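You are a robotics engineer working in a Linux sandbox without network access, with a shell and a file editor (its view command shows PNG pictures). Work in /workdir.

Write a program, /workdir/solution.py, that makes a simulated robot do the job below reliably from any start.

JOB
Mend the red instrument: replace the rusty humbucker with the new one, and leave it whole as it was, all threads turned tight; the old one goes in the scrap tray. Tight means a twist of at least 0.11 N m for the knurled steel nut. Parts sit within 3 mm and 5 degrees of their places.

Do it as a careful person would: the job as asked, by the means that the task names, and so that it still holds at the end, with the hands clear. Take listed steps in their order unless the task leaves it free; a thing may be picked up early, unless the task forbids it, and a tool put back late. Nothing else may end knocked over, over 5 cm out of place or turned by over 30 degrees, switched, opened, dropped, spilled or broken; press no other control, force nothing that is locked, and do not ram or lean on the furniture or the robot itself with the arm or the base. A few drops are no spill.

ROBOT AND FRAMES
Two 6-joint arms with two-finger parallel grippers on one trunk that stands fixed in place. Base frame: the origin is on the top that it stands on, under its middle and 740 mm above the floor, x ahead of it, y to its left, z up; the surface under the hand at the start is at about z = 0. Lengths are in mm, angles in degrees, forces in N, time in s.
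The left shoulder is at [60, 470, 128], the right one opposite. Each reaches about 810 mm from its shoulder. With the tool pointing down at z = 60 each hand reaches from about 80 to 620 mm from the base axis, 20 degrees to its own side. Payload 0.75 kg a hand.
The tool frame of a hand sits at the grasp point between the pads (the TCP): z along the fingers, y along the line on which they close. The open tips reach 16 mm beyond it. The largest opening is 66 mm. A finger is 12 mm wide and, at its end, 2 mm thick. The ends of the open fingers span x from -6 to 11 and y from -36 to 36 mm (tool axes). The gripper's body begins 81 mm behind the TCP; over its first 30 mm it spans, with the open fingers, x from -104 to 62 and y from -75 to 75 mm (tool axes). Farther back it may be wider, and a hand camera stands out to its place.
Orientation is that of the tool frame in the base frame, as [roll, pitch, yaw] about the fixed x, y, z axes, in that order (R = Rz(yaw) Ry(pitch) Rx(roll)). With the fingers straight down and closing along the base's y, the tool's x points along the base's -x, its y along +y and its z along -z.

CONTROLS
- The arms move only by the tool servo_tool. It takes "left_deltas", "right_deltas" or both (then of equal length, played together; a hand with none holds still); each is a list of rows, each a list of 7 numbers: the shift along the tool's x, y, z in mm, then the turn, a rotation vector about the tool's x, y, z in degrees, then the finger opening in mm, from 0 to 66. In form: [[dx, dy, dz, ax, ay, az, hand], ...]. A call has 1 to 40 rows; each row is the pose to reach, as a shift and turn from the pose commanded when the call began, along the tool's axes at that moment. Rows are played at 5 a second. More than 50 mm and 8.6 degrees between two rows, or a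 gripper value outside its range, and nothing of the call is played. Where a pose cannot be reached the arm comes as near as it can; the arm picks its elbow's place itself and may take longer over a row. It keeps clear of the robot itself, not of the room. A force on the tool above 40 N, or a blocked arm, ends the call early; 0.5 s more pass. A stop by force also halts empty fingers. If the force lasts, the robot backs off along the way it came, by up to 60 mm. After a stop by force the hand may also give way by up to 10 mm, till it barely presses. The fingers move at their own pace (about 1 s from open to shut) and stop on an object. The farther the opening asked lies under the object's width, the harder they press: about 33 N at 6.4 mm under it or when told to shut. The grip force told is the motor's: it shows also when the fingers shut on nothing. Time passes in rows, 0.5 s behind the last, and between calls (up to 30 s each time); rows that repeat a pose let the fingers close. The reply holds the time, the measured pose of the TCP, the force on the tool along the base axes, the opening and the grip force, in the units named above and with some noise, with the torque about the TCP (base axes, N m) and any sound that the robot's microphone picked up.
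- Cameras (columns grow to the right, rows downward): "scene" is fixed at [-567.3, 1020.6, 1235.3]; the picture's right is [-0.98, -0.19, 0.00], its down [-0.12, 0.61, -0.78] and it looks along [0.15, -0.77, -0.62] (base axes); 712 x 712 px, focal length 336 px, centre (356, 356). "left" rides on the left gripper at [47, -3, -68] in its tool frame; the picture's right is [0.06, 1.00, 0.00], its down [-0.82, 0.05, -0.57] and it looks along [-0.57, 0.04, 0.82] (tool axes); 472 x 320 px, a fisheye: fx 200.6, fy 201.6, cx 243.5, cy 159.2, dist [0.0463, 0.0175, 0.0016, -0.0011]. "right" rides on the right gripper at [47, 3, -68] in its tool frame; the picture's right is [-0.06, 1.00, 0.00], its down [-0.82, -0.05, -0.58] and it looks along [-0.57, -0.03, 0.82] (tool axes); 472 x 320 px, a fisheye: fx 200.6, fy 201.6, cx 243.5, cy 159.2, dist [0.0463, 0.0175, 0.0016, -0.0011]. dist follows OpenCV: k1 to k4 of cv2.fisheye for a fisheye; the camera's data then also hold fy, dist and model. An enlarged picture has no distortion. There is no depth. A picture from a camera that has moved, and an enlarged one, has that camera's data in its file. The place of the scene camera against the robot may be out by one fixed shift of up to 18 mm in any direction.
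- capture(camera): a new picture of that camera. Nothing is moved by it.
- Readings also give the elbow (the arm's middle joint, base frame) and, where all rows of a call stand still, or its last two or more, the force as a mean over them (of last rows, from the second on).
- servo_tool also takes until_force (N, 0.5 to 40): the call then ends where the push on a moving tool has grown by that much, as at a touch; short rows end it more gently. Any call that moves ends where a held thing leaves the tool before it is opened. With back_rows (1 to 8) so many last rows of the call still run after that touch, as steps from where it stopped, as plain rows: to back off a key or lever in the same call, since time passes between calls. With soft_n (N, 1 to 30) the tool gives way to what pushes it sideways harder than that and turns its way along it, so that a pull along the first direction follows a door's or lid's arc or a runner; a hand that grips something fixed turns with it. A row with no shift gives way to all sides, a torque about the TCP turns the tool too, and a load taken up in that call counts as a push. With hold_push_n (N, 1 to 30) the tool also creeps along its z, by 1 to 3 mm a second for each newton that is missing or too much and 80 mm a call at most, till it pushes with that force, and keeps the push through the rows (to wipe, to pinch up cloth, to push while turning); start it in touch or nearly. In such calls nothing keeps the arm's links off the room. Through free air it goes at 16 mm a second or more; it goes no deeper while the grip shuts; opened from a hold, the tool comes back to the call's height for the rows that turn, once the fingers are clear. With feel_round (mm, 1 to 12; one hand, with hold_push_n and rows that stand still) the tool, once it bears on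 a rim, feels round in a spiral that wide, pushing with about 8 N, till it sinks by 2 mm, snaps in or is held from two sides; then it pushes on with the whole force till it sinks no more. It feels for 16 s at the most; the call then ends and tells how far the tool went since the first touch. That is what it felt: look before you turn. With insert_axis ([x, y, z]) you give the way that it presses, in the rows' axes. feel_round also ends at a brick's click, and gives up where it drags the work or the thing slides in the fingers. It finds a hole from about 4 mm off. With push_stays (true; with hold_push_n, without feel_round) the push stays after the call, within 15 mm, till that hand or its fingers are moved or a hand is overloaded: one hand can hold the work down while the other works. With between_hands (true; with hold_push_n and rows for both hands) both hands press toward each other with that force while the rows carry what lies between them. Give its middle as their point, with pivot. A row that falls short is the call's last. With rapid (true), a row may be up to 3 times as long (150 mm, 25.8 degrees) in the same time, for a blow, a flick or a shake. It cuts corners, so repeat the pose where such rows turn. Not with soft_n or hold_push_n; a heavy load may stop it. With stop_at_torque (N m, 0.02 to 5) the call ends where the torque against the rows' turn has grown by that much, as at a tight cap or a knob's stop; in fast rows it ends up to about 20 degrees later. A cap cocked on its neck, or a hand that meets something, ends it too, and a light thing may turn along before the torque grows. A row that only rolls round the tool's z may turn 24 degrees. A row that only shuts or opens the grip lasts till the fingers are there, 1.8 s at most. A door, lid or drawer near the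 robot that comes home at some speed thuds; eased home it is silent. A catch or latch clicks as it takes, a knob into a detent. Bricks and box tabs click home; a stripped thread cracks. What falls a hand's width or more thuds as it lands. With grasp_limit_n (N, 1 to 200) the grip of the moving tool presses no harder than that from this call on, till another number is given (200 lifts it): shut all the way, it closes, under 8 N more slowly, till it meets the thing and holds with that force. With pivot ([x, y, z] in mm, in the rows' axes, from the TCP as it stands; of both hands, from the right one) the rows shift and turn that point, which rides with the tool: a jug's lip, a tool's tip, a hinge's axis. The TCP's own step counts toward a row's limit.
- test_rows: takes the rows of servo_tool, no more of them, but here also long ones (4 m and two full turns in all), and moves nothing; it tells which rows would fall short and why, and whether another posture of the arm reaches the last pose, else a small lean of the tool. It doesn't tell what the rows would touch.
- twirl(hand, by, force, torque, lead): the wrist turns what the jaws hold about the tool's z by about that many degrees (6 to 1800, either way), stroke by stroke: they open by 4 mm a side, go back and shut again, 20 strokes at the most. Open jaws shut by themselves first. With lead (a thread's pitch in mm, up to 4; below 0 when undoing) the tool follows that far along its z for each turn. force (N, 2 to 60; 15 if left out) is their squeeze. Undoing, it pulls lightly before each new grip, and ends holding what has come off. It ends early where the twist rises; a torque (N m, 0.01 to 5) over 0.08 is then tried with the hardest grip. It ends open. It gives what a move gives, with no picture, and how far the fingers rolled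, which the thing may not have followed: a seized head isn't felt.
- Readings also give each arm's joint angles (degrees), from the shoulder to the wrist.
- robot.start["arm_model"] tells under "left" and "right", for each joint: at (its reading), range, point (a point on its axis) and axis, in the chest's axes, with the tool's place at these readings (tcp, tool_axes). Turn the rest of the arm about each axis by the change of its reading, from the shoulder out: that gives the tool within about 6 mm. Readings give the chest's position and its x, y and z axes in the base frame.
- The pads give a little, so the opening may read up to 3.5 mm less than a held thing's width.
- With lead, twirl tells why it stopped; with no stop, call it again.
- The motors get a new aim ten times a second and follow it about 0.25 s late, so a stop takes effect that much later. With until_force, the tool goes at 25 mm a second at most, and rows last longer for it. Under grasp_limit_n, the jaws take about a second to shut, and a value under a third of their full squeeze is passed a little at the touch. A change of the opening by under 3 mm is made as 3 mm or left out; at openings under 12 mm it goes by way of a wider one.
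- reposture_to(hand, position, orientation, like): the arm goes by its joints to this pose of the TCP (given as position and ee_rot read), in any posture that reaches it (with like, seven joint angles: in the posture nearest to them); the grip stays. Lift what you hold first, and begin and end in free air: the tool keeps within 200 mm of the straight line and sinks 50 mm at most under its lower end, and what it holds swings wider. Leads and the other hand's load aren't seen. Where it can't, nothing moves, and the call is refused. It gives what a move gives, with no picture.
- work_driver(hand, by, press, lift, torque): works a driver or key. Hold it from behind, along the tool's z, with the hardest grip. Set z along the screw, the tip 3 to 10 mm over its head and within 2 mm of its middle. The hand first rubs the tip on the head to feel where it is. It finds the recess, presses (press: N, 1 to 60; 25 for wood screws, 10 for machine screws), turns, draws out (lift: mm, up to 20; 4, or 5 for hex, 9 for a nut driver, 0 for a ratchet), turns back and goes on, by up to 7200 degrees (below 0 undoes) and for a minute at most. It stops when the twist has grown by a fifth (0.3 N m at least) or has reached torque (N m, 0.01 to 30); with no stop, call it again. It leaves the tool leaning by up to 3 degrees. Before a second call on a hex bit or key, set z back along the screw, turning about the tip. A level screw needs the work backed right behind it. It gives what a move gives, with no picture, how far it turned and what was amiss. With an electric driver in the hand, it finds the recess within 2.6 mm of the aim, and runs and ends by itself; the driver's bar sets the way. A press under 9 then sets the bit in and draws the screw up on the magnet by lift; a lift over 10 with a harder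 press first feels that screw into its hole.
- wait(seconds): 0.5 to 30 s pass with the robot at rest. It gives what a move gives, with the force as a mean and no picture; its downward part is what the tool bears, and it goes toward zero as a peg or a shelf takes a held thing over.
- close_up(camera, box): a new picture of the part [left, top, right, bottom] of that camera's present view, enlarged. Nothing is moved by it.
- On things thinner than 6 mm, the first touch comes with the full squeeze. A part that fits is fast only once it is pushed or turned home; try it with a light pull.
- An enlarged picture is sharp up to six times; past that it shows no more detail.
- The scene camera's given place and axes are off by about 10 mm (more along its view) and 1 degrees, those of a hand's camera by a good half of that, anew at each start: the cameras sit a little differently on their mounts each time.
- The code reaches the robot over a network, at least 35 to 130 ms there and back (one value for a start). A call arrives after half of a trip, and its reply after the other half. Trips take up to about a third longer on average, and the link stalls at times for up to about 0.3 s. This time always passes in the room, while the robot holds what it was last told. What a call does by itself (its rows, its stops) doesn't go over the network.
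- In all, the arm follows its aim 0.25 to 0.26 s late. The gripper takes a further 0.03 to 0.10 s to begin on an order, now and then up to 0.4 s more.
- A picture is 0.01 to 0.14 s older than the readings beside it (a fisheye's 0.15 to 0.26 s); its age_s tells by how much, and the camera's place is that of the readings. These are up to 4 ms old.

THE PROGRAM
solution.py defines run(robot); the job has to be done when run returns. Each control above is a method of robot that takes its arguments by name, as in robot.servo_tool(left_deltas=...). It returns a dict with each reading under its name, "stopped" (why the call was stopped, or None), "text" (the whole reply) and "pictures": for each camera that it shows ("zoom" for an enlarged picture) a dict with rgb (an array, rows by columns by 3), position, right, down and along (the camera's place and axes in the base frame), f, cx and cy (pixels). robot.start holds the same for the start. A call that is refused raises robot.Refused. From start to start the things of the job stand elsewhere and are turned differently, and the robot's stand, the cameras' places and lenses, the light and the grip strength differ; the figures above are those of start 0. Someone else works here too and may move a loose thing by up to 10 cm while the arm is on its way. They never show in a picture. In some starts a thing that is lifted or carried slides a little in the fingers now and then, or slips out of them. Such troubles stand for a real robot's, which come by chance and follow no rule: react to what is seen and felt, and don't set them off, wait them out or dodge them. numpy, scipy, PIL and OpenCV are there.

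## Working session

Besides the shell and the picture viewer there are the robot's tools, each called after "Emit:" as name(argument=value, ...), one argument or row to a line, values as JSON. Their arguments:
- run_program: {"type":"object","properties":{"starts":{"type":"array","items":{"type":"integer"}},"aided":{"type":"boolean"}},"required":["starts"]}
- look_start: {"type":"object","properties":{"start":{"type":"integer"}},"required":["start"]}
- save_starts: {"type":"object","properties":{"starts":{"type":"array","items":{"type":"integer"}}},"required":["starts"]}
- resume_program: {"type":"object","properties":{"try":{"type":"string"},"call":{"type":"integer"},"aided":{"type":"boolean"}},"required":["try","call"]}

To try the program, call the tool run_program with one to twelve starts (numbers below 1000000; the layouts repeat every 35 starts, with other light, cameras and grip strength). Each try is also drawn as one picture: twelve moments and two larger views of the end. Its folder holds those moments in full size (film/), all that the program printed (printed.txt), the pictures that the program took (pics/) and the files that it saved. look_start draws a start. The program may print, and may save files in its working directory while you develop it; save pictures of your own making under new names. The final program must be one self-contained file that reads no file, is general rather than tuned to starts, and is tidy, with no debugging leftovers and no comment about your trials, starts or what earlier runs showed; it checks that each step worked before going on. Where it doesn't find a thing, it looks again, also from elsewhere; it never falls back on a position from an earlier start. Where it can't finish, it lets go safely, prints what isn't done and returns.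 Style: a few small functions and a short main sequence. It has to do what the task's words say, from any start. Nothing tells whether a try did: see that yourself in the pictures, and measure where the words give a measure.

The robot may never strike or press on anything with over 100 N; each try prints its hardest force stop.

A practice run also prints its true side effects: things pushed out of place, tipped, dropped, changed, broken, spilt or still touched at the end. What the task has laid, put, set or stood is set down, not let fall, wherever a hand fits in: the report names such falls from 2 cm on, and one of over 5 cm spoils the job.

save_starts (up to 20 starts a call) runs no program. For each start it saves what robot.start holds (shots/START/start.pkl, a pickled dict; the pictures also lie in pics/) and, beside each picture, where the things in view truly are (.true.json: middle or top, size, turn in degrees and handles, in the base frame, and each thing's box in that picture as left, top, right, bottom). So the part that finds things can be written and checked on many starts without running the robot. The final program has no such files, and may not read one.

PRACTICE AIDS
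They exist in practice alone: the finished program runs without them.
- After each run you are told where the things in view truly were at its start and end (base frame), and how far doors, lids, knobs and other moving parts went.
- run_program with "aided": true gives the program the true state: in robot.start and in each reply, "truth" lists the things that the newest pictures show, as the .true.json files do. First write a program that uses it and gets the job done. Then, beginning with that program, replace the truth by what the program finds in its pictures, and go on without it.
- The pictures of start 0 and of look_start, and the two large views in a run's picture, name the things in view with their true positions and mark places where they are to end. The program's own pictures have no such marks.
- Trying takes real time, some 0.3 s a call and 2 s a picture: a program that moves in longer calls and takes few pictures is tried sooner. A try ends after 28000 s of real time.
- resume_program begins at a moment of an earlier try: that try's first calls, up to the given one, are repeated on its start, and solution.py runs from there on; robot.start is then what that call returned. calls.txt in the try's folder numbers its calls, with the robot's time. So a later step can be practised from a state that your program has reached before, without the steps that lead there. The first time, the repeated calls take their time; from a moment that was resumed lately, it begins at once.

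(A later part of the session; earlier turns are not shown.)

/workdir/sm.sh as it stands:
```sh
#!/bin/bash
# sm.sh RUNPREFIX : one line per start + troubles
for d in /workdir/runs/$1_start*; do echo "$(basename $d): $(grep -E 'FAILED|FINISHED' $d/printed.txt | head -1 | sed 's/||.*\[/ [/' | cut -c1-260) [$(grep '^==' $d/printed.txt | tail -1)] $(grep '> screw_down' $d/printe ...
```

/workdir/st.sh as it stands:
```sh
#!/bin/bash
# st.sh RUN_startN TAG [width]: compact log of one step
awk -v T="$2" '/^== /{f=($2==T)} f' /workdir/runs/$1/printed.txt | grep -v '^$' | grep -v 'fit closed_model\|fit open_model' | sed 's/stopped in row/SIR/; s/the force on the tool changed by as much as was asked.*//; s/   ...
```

Emit:
run_program(
  starts=[136,145,146,147,148,149,150,151,152,153,154,155],
)

```text
start 136: the program ran to its end; ended at 1507 s after 1177 calls; force stops 0; side effects: none; picture: runs/066_start136/film.png
truly, at the start (base frame, mm): new humbucker middle [137.0, -188.0, 14.0], turned 26.0 degrees; scratch plate middle [349.0, -33.0, 58.0], turned -90.0 degrees; knurled steel nut middle [266.0, -83.0, 56.0], turned -90.0 degrees; rusty humbucker middle [366.0, -63.0, 50.0], turned -90.0 degrees; scrap tray top [286.0, -438.0, 4.0], turned 53.0 degrees; bass neck middle [415.0, 516.0, 13.0], turned -90.0 degrees; scrap tray middle [286.0, -438.0, 15.0], turned 53.0 degrees; bass tuner middle [201.0, 505.0, 28.0], turned -94.0 degrees; bass tuner middle [204.0, 390.0, 28.0], turned -88.0 degrees; bass tuner middle [204.0, 620.0, 28.0], turned -87.0 degrees; leaflet middle [606.0, 707.0, 133.0], turned -90.0 degrees; bass tuner middle [202.0, 275.0, 28.0], turned -92.0 degrees; folded teal t-shirt middle [324.0, -698.0, 31.0], turned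 -89.0 degrees; folded teal t-shirt middle [327.0, -694.0, 10.0], turned -91.0 degrees; leaflet middle [608.0, -117.0, 133.0], turned -85.0 degrees
truly, at the end (base frame, mm): new humbucker middle [366.0, -63.0, 50.0], turned 90.0 degrees; scratch plate middle [350.0, -34.0, 58.0], turned -90.0 degrees; knurled steel nut middle [277.0, 15.0, 56.0], turned -102.0 degrees; knurled steel nut middle [270.0, -35.0, 56.0], turned -117.0 degrees; knurled steel nut middle [266.0, -83.0, 56.0], turned 7.0 degrees; dome knob middle [277.0, 15.0, 71.0], turned -87.0 degrees; dome knob middle [270.0, -35.0, 71.0], turned -94.0 degrees; rusty humbucker middle [280.0, -428.0, 18.0], turned 144.0 degrees; scrap tray top [287.0, -438.0, 4.0], turned 53.0 degrees; bass tuner middle [202.0, 275.0, 28.0], turned -92.0 degrees; scrap tray middle [287.0, -438.0, 15.0], turned 53.0 degrees; bass tuner middle [204.0, 390.0, 28.0], turned -88.0 degrees; bass neck middle [415.0, 516.0, 13.0], turned -90.0 degrees; bass tuner middle [201.0, 505.0, 28.0], turned -94.0 degrees; leaflet middle [608.0, -117.0, 133.0], turned -85.0 degrees; bass tuner middle [204.0, 620.0, 28.0], turned -87.0 degrees

start 145: the program ran to its end; ended at 1675 s after 1307 calls; force stops 0; side effects: none; picture: runs/066_start145/film.png
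truly, at the start (base frame, mm): new humbucker middle [272.0, -349.0, 14.0], turned -124.0 degrees; scratch plate middle [349.0, 17.0, 58.0], turned -90.0 degrees; knurled steel nut middle [270.0, 15.0, 56.0], turned -90.0 degrees; knurled steel nut middle [266.0, -33.0, 56.0], turned -90.0 degrees; dome knob middle [277.0, 65.0, 71.0], turned -90.0 degrees; dome knob middle [270.0, 15.0, 71.0], turned -90.0 degrees; rusty humbucker middle [366.0, -13.0, 50.0], turned -90.0 degrees; scrap tray top [410.0, -416.0, 4.0], turned -94.0 degrees; scrap tray middle [410.0, -416.0, 15.0], turned -94.0 degrees; folded teal t-shirt middle [324.0, -648.0, 31.0], turned -89.0 degrees; leaflet middle [610.0, -142.0, 133.0], turned -93.0 degrees; folded teal t-shirt middle [327.0, -644.0, 10.0], turned -91.0 degrees; bass tuner middle [202.0, 325.0, 28.0], turned -92.0 degrees
truly, at the end (base frame, mm): new humbucker middle [366.0, -13.0, 50.0], turned -90.0 degrees; scratch plate middle [350.0, 16.0, 58.0], turned -90.0 degrees; knurled steel nut middle [277.0, 65.0, 56.0], turned -16.0 degrees; knurled steel nut middle [270.0, 15.0, 56.0], turned 86.0 degrees; knurled steel nut middle [266.0, -33.0, 56.0], turned -94.0 degrees; dome knob middle [277.0, 65.0, 71.0], turned -95.0 degrees; dome knob middle [270.0, 15.0, 71.0], turned -93.0 degrees; rusty humbucker middle [407.0, -413.0, 18.0], turned 178.0 degrees; scrap tray top [410.0, -416.0, 4.0], turned -94.0 degrees; bass tuner middle [202.0, 325.0, 28.0], turned -92.0 degrees; scrap tray middle [410.0, -416.0, 15.0], turned -94.0 degrees; bass tuner middle [204.0, 440.0, 28.0], turned -88.0 degrees; leaflet middle [610.0, -142.0, 133.0], turned -93.0 degrees; bass neck middle [415.0, 566.0, 13.0], turned -90.0 degrees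; bass tuner middle [201.0, 555.0, 28.0], turned -94.0 degrees; folded teal t-shirt middle [324.0, -648.0, 31.0], turned -89.0 degrees

start 146: the program ran to its end; ended at 1447 s after 1140 calls; force stops 0; side effects: none; picture: runs/066_start146/film.png
truly, at the start (base frame, mm): new humbucker middle [273.0, -289.0, 14.0], turned 98.0 degrees; scratch plate middle [349.0, 17.0, 58.0], turned -90.0 degrees; knurled steel nut middle [266.0, -33.0, 56.0], turned -90.0 degrees; dome knob middle [277.0, 65.0, 71.0], turned -90.0 degrees; dome knob middle [270.0, 15.0, 71.0], turned -90.0 degrees; rusty humbucker middle [366.0, -13.0, 50.0], turned -90.0 degrees; scrap tray top [363.0, -426.0, 4.0], turned -88.0 degrees; scrap tray middle [363.0, -426.0, 15.0], turned -88.0 degrees; leaflet middle [617.0, -192.0, 133.0], turned -93.0 degrees; folded teal t-shirt middle [324.0, -648.0, 31.0], turned -89.0 degrees; folded teal t-shirt middle [327.0, -644.0, 10.0], turned -91.0 degrees; bass tuner middle [202.0, 325.0, 28.0], turned -92.0 degrees
truly, at the end (base frame, mm): new humbucker middle [367.0, -13.0, 50.0], turned 90.0 degrees; scratch plate middle [349.0, 16.0, 58.0], turned -91.0 degrees; knurled steel nut middle [277.0, 65.0, 56.0], turned -100.0 degrees; knurled steel nut middle [270.0, 15.0, 56.0], turned -50.0 degrees; knurled steel nut middle [266.0, -33.0, 56.0], turned -81.0 degrees; dome knob middle [277.0, 65.0, 71.0], turned -94.0 degrees; dome knob middle [270.0, 15.0, 71.0], turned -95.0 degrees; rusty humbucker middle [357.0, -425.0, 18.0], turned -178.0 degrees; scrap tray top [364.0, -426.0, 4.0], turned -88.0 degrees; bass tuner middle [202.0, 325.0, 28.0], turned -92.0 degrees; scrap tray middle [364.0, -426.0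, 15.0], turned -88.0 degrees; bass tuner middle [204.0, 440.0, 28.0], turned -88.0 degrees; leaflet middle [617.0, -192.0, 133.0], turned -93.0 degrees; bass neck middle [415.0, 566.0, 13.0], turned -90.0 degrees; bass tuner middle [201.0, 555.0, 28.0], turned -94.0 degrees; folded teal t-shirt middle [324.0, -648.0, 31.0], turned -89.0 degrees

start 147: the program ran to its end; ended at 1518 s after 1165 calls; force stops 0; side effects: none; picture: runs/066_start147/film.png
truly, at the start (base frame, mm): new humbucker middle [124.0, -292.0, 14.0], turned 105.0 degrees; scratch plate middle [349.0, 17.0, 58.0], turned -90.0 degrees; knurled steel nut middle [277.0, 65.0, 56.0], turned -90.0 degrees; knurled steel nut middle [270.0, 15.0, 56.0], turned -90.0 degrees; knurled steel nut middle [266.0, -33.0, 56.0], turned -90.0 degrees; dome knob middle [277.0, 65.0, 71.0], turned -90.0 degrees; dome knob middle [270.0, 15.0, 71.0], turned -90.0 degrees; rusty humbucker middle [366.0, -13.0, 50.0], turned -90.0 degrees; scrap tray top [527.0, -414.0, 4.0], turned -91.0 degrees; scrap tray middle [527.0, -414.0, 15.0], turned -91.0 degrees; leaflet middle [610.0, -67.0, 133.0], turned -90.0 degrees; folded teal t-shirt middle [324.0, -648.0, 31.0], turned -89.0 degrees; folded teal t-shirt middle [327.0, -644.0, 10.0], turned -91.0 degrees; bass tuner middle [202.0, 325.0, 28.0], turned -92.0 degrees
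truly, at the end (base frame, mm): new humbucker middle [366.0, -13.0, 50.0], turned 90.0 degrees; scratch plate middle [349.0, 18.0, 58.0], turned -90.0 degrees; knurled steel nut middle [277.0, 65.0, 56.0], turned -151.0 degrees; knurled steel nut middle [270.0, 15.0, 56.0], turned -110.0 degrees; knurled steel nut middle [266.0, -33.0, 56.0], turned -93.0 degrees; dome knob middle [277.0, 65.0, 71.0], turned -93.0 degrees; dome knob middle [270.0, 15.0, 71.0], turned -92.0 degrees; rusty humbucker middle [514.0, -416.0, 18.0], turned 179.0 degrees; scrap tray top [527.0, -414.0, 4.0], turned -91.0 degrees; bass tuner middle [202.0, 325.0, 28.0], turned -92.0 degrees; bass tuner middle [204.0, 440.0, 28.0], turned -88.0 degrees; scrap tray middle [527.0, -414.0, 15.0], turned -91.0 degrees; bass neck middle [415.0, 566.0, 13.0], turned -90.0 degrees; bass tuner middle [201.0, 555.0, 28.0], turned -94.0 degrees; leaflet middle [610.0, -67.0, 133.0], turned -90.0 degrees; folded teal t-shirt middle [324.0, -648.0, 31.0], turned -89.0 degrees

start 148: the program ran to its end; ended at 1583 s after 1255 calls; force stops 0; side effects: none; picture: runs/066_start148/film.png
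truly, at the start (base frame, mm): new humbucker middle [77.0, -312.0, 14.0], turned -51.0 degrees; scratch plate middle [349.0, 17.0, 58.0], turned -90.0 degrees; knurled steel nut middle [277.0, 65.0, 56.0], turned -90.0 degrees; knurled steel nut middle [266.0, -33.0, 56.0], turned -90.0 degrees; dome knob middle [277.0, 65.0, 71.0], turned -90.0 degrees; dome knob middle [270.0, 15.0, 71.0], turned -90.0 degrees; rusty humbucker middle [366.0, -13.0, 50.0], turned -90.0 degrees; scrap tray top [362.0, -382.0, 4.0], turned -111.0 degrees; scrap tray middle [362.0, -382.0, 15.0], turned -111.0 degrees; leaflet middle [622.0, -113.0, 133.0], turned -89.0 degrees; bass tuner middle [202.0, 325.0, 28.0], turned -92.0 degrees
truly, at the end (base frame, mm): new humbucker middle [367.0, -13.0, 50.0], turned -90.0 degrees; scratch plate middle [350.0, 16.0, 58.0], turned -90.0 degrees; knurled steel nut middle [277.0, 65.0, 56.0], turned 179.0 degrees; knurled steel nut middle [270.0, 15.0, 56.0], turned -108.0 degrees; knurled steel nut middle [266.0, -33.0, 56.0], turned -91.0 degrees; dome knob middle [277.0, 65.0, 71.0], turned -121.0 degrees; dome knob middle [270.0, 15.0, 71.0], turned -97.0 degrees; rusty humbucker middle [348.0, -382.0, 18.0], turned 158.0 degrees; scrap tray top [362.0, -382.0, 4.0], turned -111.0 degrees; scrap tray middle [362.0, -382.0, 15.0], turned -111.0 degrees; bass tuner middle [202.0, 325.0, 28.0], turned -92.0 degrees; bass tuner middle [204.0, 440.0, 28.0], turned -88.0 degrees; bass neck middle [415.0, 566.0, 13.0], turned -90.0 degrees; leaflet middle [622.0, -113.0, 133.0], turned -89.0 degrees; bass tuner middle [201.0, 555.0, 28.0], turned -94.0 degrees; folded teal t-shirt middle [324.0, -648.0, 31.0], turned -89.0 degrees

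start 149: the program ran to its end; ended at 1527 s after 1225 calls; force stops 0; side effects: none; picture: runs/066_start149/film.png
truly, at the start (base frame, mm): new humbucker middle [193.0, -332.0, 14.0], turned -2.0 degrees; scratch plate middle [349.0, 17.0, 58.0], turned -90.0 degrees; knurled steel nut middle [277.0, 65.0, 56.0], turned -90.0 degrees; knurled steel nut middle [270.0, 15.0, 56.0], turned -90.0 degrees; knurled steel nut middle [266.0, -33.0, 56.0], turned -90.0 degrees; dome knob middle [277.0, 65.0, 71.0], turned -90.0 degrees; dome knob middle [270.0, 15.0, 71.0], turned -90.0 degrees; rusty humbucker middle [366.0, -13.0, 50.0], turned -90.0 degrees; scrap tray top [357.0, -387.0, 4.0], turned -83.0 degrees; bass neck middle [415.0, 566.0, 13.0], turned -90.0 degrees; scrap tray middle [357.0, -387.0, 15.0], turned -83.0 degrees; bass tuner middle [204.0, 440.0, 28.0], turned -88.0 degrees; bass tuner middle [201.0, 555.0, 28.0], turned -94.0 degrees; bass tuner middle [202.0, 325.0, 28.0], turned -92.0 degrees; leaflet middle [610.0, -165.0, 133.0], turned -95.0 degrees; bass tuner middle [204.0, 670.0, 28.0], turned -87.0 degrees
truly, at the end (base frame, mm): new humbucker middle [366.0, -13.0, 50.0], turned -90.0 degrees; scratch plate middle [349.0, 16.0, 58.0], turned -90.0 degrees; knurled steel nut middle [277.0, 65.0, 56.0], turned -109.0 degrees; knurled steel nut middle [270.0, 15.0, 56.0], turned -94.0 degrees; knurled steel nut middle [266.0, -33.0, 56.0], turned -107.0 degrees; dome knob middle [277.0, 65.0, 71.0], turned -88.0 degrees; dome knob middle [270.0, 15.0, 71.0], turned -90.0 degrees; rusty humbucker middle [346.0, -389.0, 18.0], turned -174.0 degrees; scrap tray top [358.0, -387.0, 4.0], turned -83.0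 degrees; scrap tray middle [358.0, -387.0, 15.0], turned -83.0 degrees; bass tuner middle [202.0, 325.0, 28.0], turned -92.0 degrees; bass tuner middle [204.0, 440.0, 28.0], turned -88.0 degrees; leaflet middle [610.0, -165.0, 133.0], turned -95.0 degrees; bass neck middle [415.0, 566.0, 13.0], turned -90.0 degrees; bass tuner middle [201.0, 555.0, 28.0], turned -94.0 degrees; folded teal t-shirt middle [324.0, -648.0, 31.0], turned -89.0 degrees

start 150: the program ran to its end; ended at 1393 s after 1138 calls; force stops 0; side effects: none; picture: runs/066_start150/film.png
truly, at the start (base frame, mm): new humbucker middle [190.0, -351.0, 14.0], turned -70.0 degrees; scratch plate middle [349.0, 17.0, 58.0], turned -90.0 degrees; knurled steel nut middle [277.0, 65.0, 56.0], turned -90.0 degrees; knurled steel nut middle [266.0, -33.0, 56.0], turned -90.0 degrees; dome knob middle [277.0, 65.0, 71.0], turned -90.0 degrees; dome knob middle [270.0, 15.0, 71.0], turned -90.0 degrees; rusty humbucker middle [366.0, -13.0, 50.0], turned -90.0 degrees; scrap tray top [377.0, -356.0, 4.0], turned -100.0 degrees; scrap tray middle [377.0, -356.0, 15.0], turned -100.0 degrees; bass neck middle [415.0, 566.0, 13.0], turned -90.0 degrees; bass tuner middle [204.0, 440.0, 28.0], turned -88.0 degrees; bass tuner middle [201.0, 555.0, 28.0], turned -94.0 degrees; bass tuner middle [202.0, 325.0, 28.0], turned -92.0 degrees; leaflet middle [608.0, -133.0, 133.0], turned -89.0 degrees; folded teal t-shirt middle [324.0, -648.0, 31.0], turned -89.0 degrees; bass tuner middle [204.0, 670.0, 28.0], turned -87.0 degrees
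truly, at the end (base frame, mm): new humbucker middle [366.0, -13.0, 50.0], turned -90.0 degrees; scratch plate middle [350.0, 16.0, 58.0], turned -90.0 degrees; knurled steel nut middle [277.0, 65.0, 56.0], turned -59.0 degrees; knurled steel nut middle [270.0, 15.0, 56.0], turned -86.0 degrees; knurled steel nut middle [266.0, -33.0, 56.0], turned -61.0 degrees; dome knob middle [277.0, 65.0, 71.0], turned -89.0 degrees; dome knob middle [270.0, 15.0, 71.0], turned -76.0 degrees; rusty humbucker middle [368.0, -351.0, 18.0], turned 170.0 degrees; scrap tray top [377.0, -356.0, 4.0], turned -100.0 degrees; scrap tray middle [377.0, -356.0, 15.0], turned -100.0 degrees; bass tuner middle [202.0, 325.0, 28.0], turned -92.0 degrees; bass tuner middle [204.0, 440.0, 28.0], turned -88.0 degrees; leaflet middle [608.0, -133.0, 133.0], turned -89.0 degrees; bass neck middle [415.0, 566.0, 13.0], turned -90.0 degrees; bass tuner middle [201.0, 555.0, 28.0], turned -94.0 degrees; folded teal t-shirt middle [324.0, -648.0, 31.0], turned -89.0 degrees

start 151: the program ran to its end; ended at 1837 s after 1934 calls; force stops 0; side effects: none; picture: runs/066_start151/film.png
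truly, at the start (base frame, mm): new humbucker middle [215.0, -429.0, 14.0], turned 29.0 degrees; scratch plate middle [349.0, 17.0, 58.0], turned -90.0 degrees; knurled steel nut middle [277.0, 65.0, 56.0], turned -90.0 degrees; knurled steel nut middle [270.0, 15.0, 56.0], turned -90.0 degrees; knurled steel nut middle [266.0, -33.0, 56.0], turned -90.0 degrees; dome knob middle [277.0, 65.0, 71.0], turned -90.0 degrees; dome knob middle [270.0, 15.0, 71.0], turned -90.0 degrees; rusty humbucker middle [366.0, -13.0, 50.0], turned -90.0 degrees; scrap tray top [500.0, -393.0, 4.0], turned -92.0 degrees; leaflet middle [603.0, -25.0, 133.0], turned -89.0 degrees; bass tuner middle [202.0, 325.0, 28.0], turned -92.0 degrees; scrap tray middle [500.0, -393.0, 15.0], turned -92.0 degrees
truly, at the end (base frame, mm): new humbucker middle [366.0, -13.0, 50.0], turned 90.0 degrees; scratch plate middle [350.0, 16.0, 58.0], turned -90.0 degrees; knurled steel nut middle [277.0, 65.0, 56.0], turned -101.0 degrees; knurled steel nut middle [270.0, 15.0, 56.0], turned -152.0 degrees; knurled steel nut middle [266.0, -33.0, 56.0], turned -81.0 degrees; dome knob middle [277.0, 65.0, 71.0], turned 29.0 degrees; dome knob middle [270.0, 15.0, 71.0], turned 147.0 degrees; rusty humbucker middle [492.0, -390.0, 18.0], turned 179.0 degrees; scrap tray top [500.0, -393.0, 4.0], turned -92.0 degrees; bass tuner middle [202.0, 325.0, 28.0], turned -92.0 degrees; bass tuner middle [204.0, 440.0, 28.0], turned -88.0 degrees; scrap tray middle [500.0, -393.0, 15.0], turned -92.0 degrees; bass neck middle [415.0, 566.0, 13.0], turned -90.0 degrees; bass tuner middle [201.0, 555.0, 28.0], turned -94.0 degrees; leaflet middle [603.0, -25.0, 133.0], turned -89.0 degrees; folded teal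 t-shirt middle [324.0, -648.0, 31.0], turned -89.0 degrees

start 152: the program ran to its end; ended at 1375 s after 1094 calls; force stops 0; side effects: none; picture: runs/066_start152/film.png
truly, at the start (base frame, mm): new humbucker middle [214.0, -368.0, 14.0], turned -77.0 degrees; scratch plate middle [349.0, 17.0, 58.0], turned -90.0 degrees; knurled steel nut middle [277.0, 65.0, 56.0], turned -90.0 degrees; knurled steel nut middle [270.0, 15.0, 56.0], turned -90.0 degrees; knurled steel nut middle [266.0, -33.0, 56.0], turned -90.0 degrees; dome knob middle [277.0, 65.0, 71.0], turned -90.0 degrees; dome knob middle [270.0, 15.0, 71.0], turned -90.0 degrees; rusty humbucker middle [366.0, -13.0, 50.0], turned -90.0 degrees; scrap tray top [377.0, -353.0, 4.0], turned -67.0 degrees; scrap tray middle [377.0, -353.0, 15.0], turned -67.0 degrees; leaflet middle [618.0, -163.0, 133.0], turned -86.0 degrees; bass tuner middle [202.0, 325.0, 28.0], turned -92.0 degrees
truly, at the end (base frame, mm): new humbucker middle [367.0, -13.0, 50.0], turned -90.0 degrees; scratch plate middle [349.0, 16.0, 58.0], turned -90.0 degrees; knurled steel nut middle [277.0, 65.0, 56.0], turned -110.0 degrees; knurled steel nut middle [270.0, 15.0, 56.0], turned -91.0 degrees; knurled steel nut middle [266.0, -33.0, 56.0], turned -94.0 degrees; dome knob middle [277.0, 65.0, 71.0], turned -88.0 degrees; dome knob middle [270.0, 15.0, 71.0], turned -92.0 degrees; rusty humbucker middle [367.0, -354.0, 18.0], turned -156.0 degrees; scrap tray top [377.0, -353.0, 4.0], turned -67.0 degrees; scrap tray middle [377.0, -353.0, 15.0], turned -67.0 degrees; bass tuner middle [202.0, 325.0, 28.0], turned -92.0 degrees; bass tuner middle [204.0, 440.0, 28.0], turned -88.0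 degrees; leaflet middle [618.0, -163.0, 133.0], turned -86.0 degrees; bass neck middle [415.0, 566.0, 13.0], turned -90.0 degrees; bass tuner middle [201.0, 555.0, 28.0], turned -94.0 degrees; folded teal t-shirt middle [324.0, -648.0, 31.0], turned -89.0 degrees

start 153: the program ran to its end; ended at 1497 s after 1151 calls; force stops 0; side effects: none; picture: runs/066_start153/film.png
truly, at the start (base frame, mm): new humbucker middle [294.0, -349.0, 14.0], turned 15.0 degrees; scratch plate middle [349.0, 17.0, 58.0], turned -90.0 degrees; knurled steel nut middle [266.0, -33.0, 56.0], turned -90.0 degrees; dome knob middle [277.0, 65.0, 71.0], turned -90.0 degrees; rusty humbucker middle [366.0, -13.0, 50.0], turned -90.0 degrees; scrap tray top [431.0, -416.0, 4.0], turned -88.0 degrees; bass neck middle [415.0, 566.0, 13.0], turned -90.0 degrees; scrap tray middle [431.0, -416.0, 15.0], turned -88.0 degrees; bass tuner middle [204.0, 440.0, 28.0], turned -88.0 degrees; bass tuner middle [201.0, 555.0, 28.0], turned -94.0 degrees; bass tuner middle [202.0, 325.0, 28.0], turned -92.0 degrees; folded teal t-shirt middle [324.0, -648.0, 31.0], turned -89.0 degrees; bass tuner middle [204.0, 670.0, 28.0], turned -87.0 degrees; folded teal t-shirt middle [327.0, -644.0, 10.0], turned -91.0 degrees; leaflet middle [605.0, 757.0, 133.0], turned -90.0 degrees; leaflet middle [597.0, -64.0, 133.0], turned -87.0 degrees
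truly, at the end (base frame, mm): new humbucker middle [366.0, -13.0, 50.0], turned 90.0 degrees; scratch plate middle [350.0, 16.0, 58.0], turned -90.0 degrees; knurled steel nut middle [277.0, 65.0, 56.0], turned -105.0 degrees; knurled steel nut middle [270.0, 15.0, 56.0], turned -106.0 degrees; knurled steel nut middle [266.0, -33.0, 56.0], turned -94.0 degrees; dome knob middle [277.0, 65.0, 71.0], turned -94.0 degrees; dome knob middle [270.0, 15.0, 71.0], turned -92.0 degrees; rusty humbucker middle [422.0, -416.0, 18.0], turned -177.0 degrees; scrap tray top [432.0, -416.0, 4.0], turned -88.0 degrees; bass tuner middle [202.0, 325.0, 28.0], turned -92.0 degrees; scrap tray middle [432.0, -416.0, 15.0], turned -88.0 degrees; bass tuner middle [204.0, 440.0, 28.0], turned -88.0 degrees; bass neck middle [415.0, 566.0, 13.0], turned -90.0 degrees; bass tuner middle [201.0, 555.0, 28.0], turned -94.0 degrees; leaflet middle [597.0, -64.0, 133.0], turned -87.0 degrees; folded teal t-shirt middle [324.0, -648.0, 31.0], turned -89.0 degrees

start 154: the program ran to its end; ended at 1548 s after 1228 calls; force stops 0; side effects: none; picture: runs/066_start154/film.png
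truly, at the start (base frame, mm): new humbucker middle [197.0, -245.0, 14.0], turned -88.0 degrees; scratch plate middle [349.0, 17.0, 58.0], turned -90.0 degrees; knurled steel nut middle [277.0, 65.0, 56.0], turned -90.0 degrees; knurled steel nut middle [270.0, 15.0, 56.0], turned -90.0 degrees; knurled steel nut middle [266.0, -33.0, 56.0], turned -90.0 degrees; dome knob middle [277.0, 65.0, 71.0], turned -90.0 degrees; dome knob middle [270.0, 15.0, 71.0], turned -90.0 degrees; rusty humbucker middle [366.0, -13.0, 50.0], turned -90.0 degrees; scrap tray top [368.0, -344.0, 4.0], turned -68.0 degrees; scrap tray middle [368.0, -344.0, 15.0], turned -68.0 degrees; bass tuner middle [202.0, 325.0, 28.0], turned -92.0 degrees; leaflet middle [628.0, -214.0, 133.0], turned -92.0 degrees; folded teal t-shirt middle [324.0, -648.0, 31.0], turned -89.0 degrees; folded teal t-shirt middle [327.0, -644.0, 10.0], turned -91.0 degrees
truly, at the end (base frame, mm): new humbucker middle [366.0, -13.0, 50.0], turned -90.0 degrees; scratch plate middle [349.0, 16.0, 58.0], turned -90.0 degrees; knurled steel nut middle [277.0, 65.0, 56.0], turned -83.0 degrees; knurled steel nut middle [270.0, 15.0, 56.0], turned -93.0 degrees; knurled steel nut middle [266.0, -33.0, 56.0], turned 131.0 degrees; dome knob middle [277.0, 65.0, 71.0], turned -109.0 degrees; dome knob middle [270.0, 15.0, 71.0], turned -90.0 degrees; rusty humbucker middle [356.0, -350.0, 18.0], turned -158.0 degrees; scrap tray top [368.0, -344.0, 4.0], turned -68.0 degrees; scrap tray middle [368.0, -344.0, 15.0], turned -68.0 degrees; bass tuner middle [202.0, 325.0, 28.0], turned -92.0 degrees; bass tuner middle [204.0, 440.0, 28.0], turned -88.0 degrees; leaflet middle [628.0, -214.0, 133.0], turned -92.0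 degrees; bass neck middle [415.0, 566.0, 13.0], turned -90.0 degrees; bass tuner middle [201.0, 555.0, 28.0], turned -94.0 degrees; folded teal t-shirt middle [324.0, -648.0, 31.0], turned -89.0 degrees

start 155: the program ran to its end; ended at 1488 s after 1224 calls; force stops 0; side effects: none; picture: runs/066_start155/film.png
truly, at the start (base frame, mm): new humbucker middle [86.0, -244.0, 14.0], turned -84.0 degrees; scratch plate middle [349.0, 17.0, 58.0], turned -90.0 degrees; knurled steel nut middle [277.0, 65.0, 56.0], turned -90.0 degrees; knurled steel nut middle [270.0, 15.0, 56.0], turned -90.0 degrees; knurled steel nut middle [266.0, -33.0, 56.0], turned -90.0 degrees; dome knob middle [277.0, 65.0, 71.0], turned -90.0 degrees; dome knob middle [270.0, 15.0, 71.0], turned -90.0 degrees; rusty humbucker middle [366.0, -13.0, 50.0], turned -90.0 degrees; scrap tray top [361.0, -364.0, 4.0], turned -97.0 degrees; scrap tray middle [361.0, -364.0, 15.0], turned -97.0 degrees; bass tuner middle [202.0, 325.0, 28.0], turned -92.0 degrees; leaflet middle [629.0, -167.0, 133.0], turned -90.0 degrees; folded teal t-shirt middle [324.0, -648.0, 31.0], turned -89.0 degrees; folded teal t-shirt middle [327.0, -644.0, 10.0], turned -91.0 degrees
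truly, at the end (base frame, mm): new humbucker middle [365.0, -13.0, 50.0], turned -90.0 degrees; scratch plate middle [348.0, 18.0, 58.0], turned -90.0 degrees; knurled steel nut middle [277.0, 65.0, 56.0], turned -107.0 degrees; knurled steel nut middle [270.0, 15.0, 56.0], turned -158.0 degrees; knurled steel nut middle [266.0, -33.0, 56.0], turned -146.0 degrees; dome knob middle [277.0, 65.0, 71.0], turned -91.0 degrees; dome knob middle [270.0, 15.0, 71.0], turned -88.0 degrees; rusty humbucker middle [348.0, -362.0, 18.0], turned 173.0 degrees; scrap tray top [361.0, -364.0, 4.0], turned -97.0 degrees; scrap tray middle [361.0, -364.0, 15.0], turned -97.0 degrees; bass tuner middle [202.0, 325.0, 28.0], turned -92.0 degrees; bass tuner middle [204.0, 440.0, 28.0], turned -88.0 degrees; leaflet middle [629.0, -167.0, 133.0], turned -90.0 degrees; bass neck middle [415.0, 566.0, 13.0], turned -90.0 degrees; bass tuner middle [201.0, 555.0, 28.0], turned -94.0 degrees; folded teal t-shirt middle [324.0, -648.0, 31.0], turned -89.0 degrees
```

```bash
cd /workdir && ./sm.sh 066
```

```text
066_start136: FINISHED [== clear call 1169] 0.190 0.185 0.190  2 snaps 
066_start145: FINISHED [== clear call 1299] 0.190 0.190 0.185  2 snaps 
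066_start146: FINISHED [== clear call 1132] 0.210 0.185 0.205  2 snaps 
 new  new humbucker is not where it was
 new found [ 223.9 -306. -0.5 7.3 1.5] mid [ 224. -306. 13.] true []
066_start147: FINISHED [== clear call 1157] 0.185 0.210 0.190  2 snaps 
066_start148: FINISHED [== clear call 1247] 0.190 0.215 0.210  2 snaps 
 knob0  knob is not where it was
 knob0 found [162.3 165.9 -0.6 1.7 2.5] mid [163. 166. 8.] true []
066_start149: FINISHED [== clear call 1217] 0.205 0.185 0.185  2 snaps 
      4  scrap  rusty humbucker cannot be set down there
066_start150: FINISHED [== clear call 1130] 0.190 0.190 0.195  2 snaps 
066_start151: FINISHED [== clear call 1926] 0.200 0.195 0.190  2 snaps 
 new  right hand fell short of its goal
 new found [ 214.5 -410. -4.2 -61.1 2.7] mid [ 214. -410. 9.] true []
 knob0 found [ 235.5 210.7 11.1 -178.8 177.8] mid [235. 210. 2.] true []
 knob0  left hand fell short of its goal
 knob0 found [154.7 68. 0.5 -10.5 0.4] mid [155. 68. 9.] true []
066_start152: FINISHED [== clear call 1086] 0.215 0.185 0.195  2 snaps 
066_start153: FINISHED [== clear call 1143] 0.185 0.185 0.190  2 snaps 
066_start154: FINISHED [== clear call 1220] 0.190 0.190 0.185  2 snaps 
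 pull0 found [273.8 56.5 64. -2.1 0.5] mid [274. 56. 73.] true []
066_start155: FINISHED [== clear call 1216] 0.200 0.210 0.185  2 snaps 
 nut1  nut is not where it was
 nut1 found [365.8 209.2 0.7 11.8 1.4] mid [366. 209. 5.] true []
```

```bash
cd /workdir && ls && wc -l dev/*.py && ./st.sh 066_start149 scrap | head -80
```

```text
__pycache__
b1.py
b2.py
b3.py
b4.py
b5.py
ba1.pkl
ba2.pkl
ba3.pkl
bf.py
build.sh
dev
dev_043b
dev_046
dev_049
dev_050
dev_052
dev_055
dev_061
dev_066
dl.sh
drops.sh
ed.py
f1.pkl
f1.py
f1init.pkl
fitlib.py
geo.py
j1.py
j2.py
j3.py
k1.py
k2.py
k3.py
k4.py
l2.py
lay.py
lm.py
m.png
m2.png
mock.py
mont.py
o.py
p1.pkl
p1.py
p2.pkl
p2.py
p2m.py
p3.pkl
p3.py
p4.pkl
p4.py
p5.py
p6.py
p7.py
p8.pkl
p8.py
pfit.py
pics
pl.py
pr.sh
q1.py
q10.py
q11.py
q12.py
q13.py
q14.py
q15.py
q16.py
q17.py
q17_knob.pkl
q17_new.pkl
q18.py
q19.py
q2.py
q20.py
q21.py
q21_knob.pkl
q21_new.pkl
q21_nut.pkl
q21_rusty.pkl
q22.py
q23.py
q24.py
q25.py
q26.py
q27.py
q3.py
q4.py
q5.py
q6.py
q7.py
q8.py
q9.py
r1.pkl
r1.py
res.py
rings.pkl
rp.py
runs
s1.py
sh.py
shots
sm.sh
solution.py
st.sh
start0
t5.py
tdrop.py
top.py
tr.py
u1.pkl
u1.py
   368 dev/a_geo.py
   352 dev/b_hand.py
   247 dev/b_hand_old.py
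   198 dev/c_model.py
    26 dev/c_model_old.py
   130 dev/d_find.py
   597 dev/e_job.py
    40 dev/t1.py
    59 dev/t10.py
   115 dev/t11.py
    27 dev/t12.py
    39 dev/t2.py
    77 dev/t3.py
   115 dev/t4.py
   153 dev/t5.py
    13 dev/t6.py
    34 dev/t7.py
    44 dev/t8.py
    42 dev/t9.py
    65 dev/x0.py
   141 dev/z_debug.py
  2882 total
== scrap call 400
 > choose_grasp [365.6 -7.1 36. 0.4 0. ] [ 0. 0. 0. 0. -0. -0.] 49.4
 r travel [365.6 -7.1 136. ] miss [-0.4 -0.1 6.5] [ 0.4 -0.5 0.1] gap 49.0 c402 
 > tune right sag [-0.11 -1.12 -0.89 0.04 0.35 0.08] friction [0.09 0.82 0.34 0.14 0.18 0.15]
 r travel [365.6 -7.1 129.5] miss [-0.6 -0.2 -0.7] [ 0.2 -0.1 -0.1] gap 49.0 c408 
 > fix True [-2.51 3.77 3.09 1.64 1.95 0.4 ]
 fit rusty_model #[85] share 0.96 ev 7.5 d [ 0.21 -0.26 0.57] [ 0.24 0.4 -0.06]
 r travel [366.1 -7.5 86.6] miss [ 0.4 -0.7 -3.2] [-0.4 0.1 -0.1] gap 49.0 c412 
 > fix True [-2.68 4.46 3.16 1.67 2.09 0.18]
 fit rusty_model #[88] share 0.94 ev 7.3 d [-0.13 -0.32 0.25] [ 0.16 0.14 -0. ]
 r feel [365.9 -7.8 70.3] miss [ 0.1 0.3 -0.1] [-0.1 0. 0.2] gap 49.0 c416 
 r grip at [365.4 -8.4 70.9] j6 -56.8 F [1.5, 2.8, 0.1] Tz 0.02 gap 37.4 c417 
 r take [365.4 -8.4 100.9] miss [1.1 0.1 4.9] [ 0.5 -0.5 -0. ] gap 37.4 c418 
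 fit rusty_model #[89] share 0.92 ev 6.7 d [-0.17 -0.13 0.65] [0.43 0.07 0.3 ]
 > see_held True [-0.31 0.15 0.27 -0.49 -0.07 -0.26]
 r rise [364.4 -8.7 136. ] miss [-0.1 0.3 2.2] [ 0.1 -0.1 0. ] gap 37.4 c420 
 r travel [ 362.3 -386.5 136. ] miss [-1.2 0.3 -6.2] [-0.2 0.9 0.1] gap 37.4 c421 
 > tune right sag [ 0.07 -0.9 -0.41 0.08 -0.03 -0.05] friction [0.18 0.64 0.39 0.12 0.21 0.14]
 r travel [ 362.3 -386.5 136. ] miss [-0.2 -0.1 0.4] [-0.1 0.1 0.1] gap 37.4 c427 
 fit tray_model #[90] share 0.87 ev 3.8 d [-15.37 3.22 -8.86] [ 1.96 -0.78 1.24]
 r travel [ 346.6 -384.3 48.1] miss [ 0.4 -0.8 0.5] [ 0.1 -0.1 0.2] gap 37.4 c429 
 r feel [ 346.6 -384.3 -1.9] miss [ -0.3 -1.1 -42.6] [ 0. 0.1 -0.1] gap 37.4 c431 SIR 5 (right hand): 
 r feel [ 346.6 -384.3 -1.9] miss [ -0.9 -1.2 -42.6] [-0.1 0.1 0.2] gap 37.4 c433 SIR 3 (right hand): 
 r feel [ 346.6 -384.3 -1.9] miss [ -1.6 -1.5 -42.5] [-0.2 0.4 0.4] gap 37.4 c435 SIR 4 (right hand): 
Trying again: the rusty humbucker cannot be set down there
 r rise [ 348.2 -382.8 136. ] miss [ 1.5 -0.3 -0.6] [-0.1 0.1 -0.3] gap 37.4 c436 
 r travel [ 346.6 -384.3 136. ] miss [ 1. -0.5 -0.2] [-0. -0.1 -0. ] gap 37.4 c437 
 fit tray_model #[91] share 0.91 ev 4.0 d [ 1.08 -0.53 2.86] [ 0.17 0.07 -0.03]
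 r travel [ 347.7 -384.9 51. ] miss [-0.9 -0.6 -1. ] [-0.3 0.1 -0.1] gap 37.4 c439 
 r feel [ 347.7 -384.9 1. ] miss [ -1.2 -0.8 -39.7] [-0.3 0.1 0.3] gap 37.4 c441 SIR 6 (right hand): 
 r feel [ 347.7 -384.9 1. ] miss [ -0.9 -0.7 -39.7] [-0.2 0.2 0.4] gap 37.4 c443 SIR 3 (right hand): 
 r feel [ 347.7 -384.9 1. ] miss [ -0.9 -0.7 -39.7] [-0.1 0.1 0.6] gap 37.4 c445 SIR 3 (right hand): 
Trying again: the rusty humbucker cannot be set down there
 r rise [ 348.6 -384.2 136. ] miss [ 1. 0. -0.2] [-0. 0.1 -0.1] gap 37.4 c446 
 r travel [ 347.7 -384.9 136. ] miss [ 0.5 0. -0.4] [-0.1 -0. -0. ] gap 37.4 c447 
 fit tray_model #[92] share 0.91 ev 4.1 d [-0.29 0.05 -0.44] [-0.01 0.02 0.02]
 r travel [ 347.4 -384.9 50.6] miss [0.6 0.8 0. ] [-0.1 0.2 -0.1] gap 37.4 c449 
 r feel [ 347.4 -384.9 0.6] miss [ -0.9 0.4 -40. ] [-0.1 0.5 0.4] gap 37.4 c451 SIR 6 (right hand): 
 r feel [ 347.4 -384.9 0.6] miss [ -1.2 0.2 -40.1] [-0.1 0.5 0.8] gap 37.4 c453 SIR 3 (right hand): 
 r feel [ 347.4 -384.9 0.6] miss [ -1.4 -0.1 -40. ] [-0. 0.5 0.9] gap 37.4 c455 SIR 3 (right hand): 
Trying again: the rusty humbucker cannot be set down there
 r rise [ 348.8 -384.7 136. ] miss [ 0. -1.2 -0.5] [-0. -0.4 0.1] gap 37.4 c456 
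 r travel [ 347.4 -384.9 136. ] miss [ 0.1 -0. -0.6] [-0.1 0.2 -0. ] gap 37.4 c457 
 fit tray_model #[93] share 0.91 ev 4.1 d [-0.2 -0.28 1.04] [ 0.01 -0.1 0. ]
 r travel [ 347.2 -385.2 51.6] miss [0.2 1.2 1.3] [-0.1 -0.2 0.2] gap 37.4 c459 
 r feel [ 347.2 -385.2 1.6] miss [ -0.2 -0. -38.9] [-0.2 0.2 0.2] gap 37.4 c461 SIR 6 (right hand): 
 r feel [ 347.2 -385.2 1.6] miss [ -0.5 -0.4 -38.9] [-0.2 0.4 0.5] gap 37.4 c463 SIR 3 (right hand): 
 r feel [ 347.2 -385.2 1.6] miss [ -1.5 -0.5 -39.1] [-0.4 0.6 0.3] gap 37.4 c465 SIR 3 (right hand): 
Trying again: the rusty humbucker cannot be set down there
 r rise [ 348.7 -384.6 136. ] miss [ 0.7 -0.1 -1. ] [-0.1 -0.2 0. ] gap 37.4 c466 
 r travel [ 347.2 -385.2 136. ] miss [0.6 0.1 1.5] [ 0.2 -0.4 -0. ] gap 37.4 c467 
 fit tray_model #[94] share 1.00 ev 4.8 d [-6.32 -2.86 17.71] [0.04 0.33 0.06]
 r travel [ 341. -388.1 69.4] miss [-0.3 -2.2 -0.4] [-0.2 -0.1 -0.1] gap 37.4 c469 
 r feel [ 341. -388.1 19.4] miss [ -0.9 -1.3 -21.2] [-0.3 0.1 0.2] gap 37.4 c471 SIR 11 (right hand): 
 r feel [ 341. -388.1 19.4] miss [ -0.9 -1.5 -21.2] [-0.3 0.2 0.5] gap 37.4 c473 SIR 3 (right hand): 
 r feel [ 341. -388.1 19.4] miss [ -2.1 -2.2 -21.1] [-0.3 0.5 0.7] gap 37.4 c475 SIR 4 (right hand): 
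 r grip at [ 343.2 -385.8 40.6] j6 -100.7 F [0.2, -0.4, -1.0] Tz 0.03 gap 48.5 c476 
 r release [ 343.8 -385.9 80.6] miss [-0.1 -0.1 -1.3] [-0.3 0.5 0. ] gap 48.5 c477 
```

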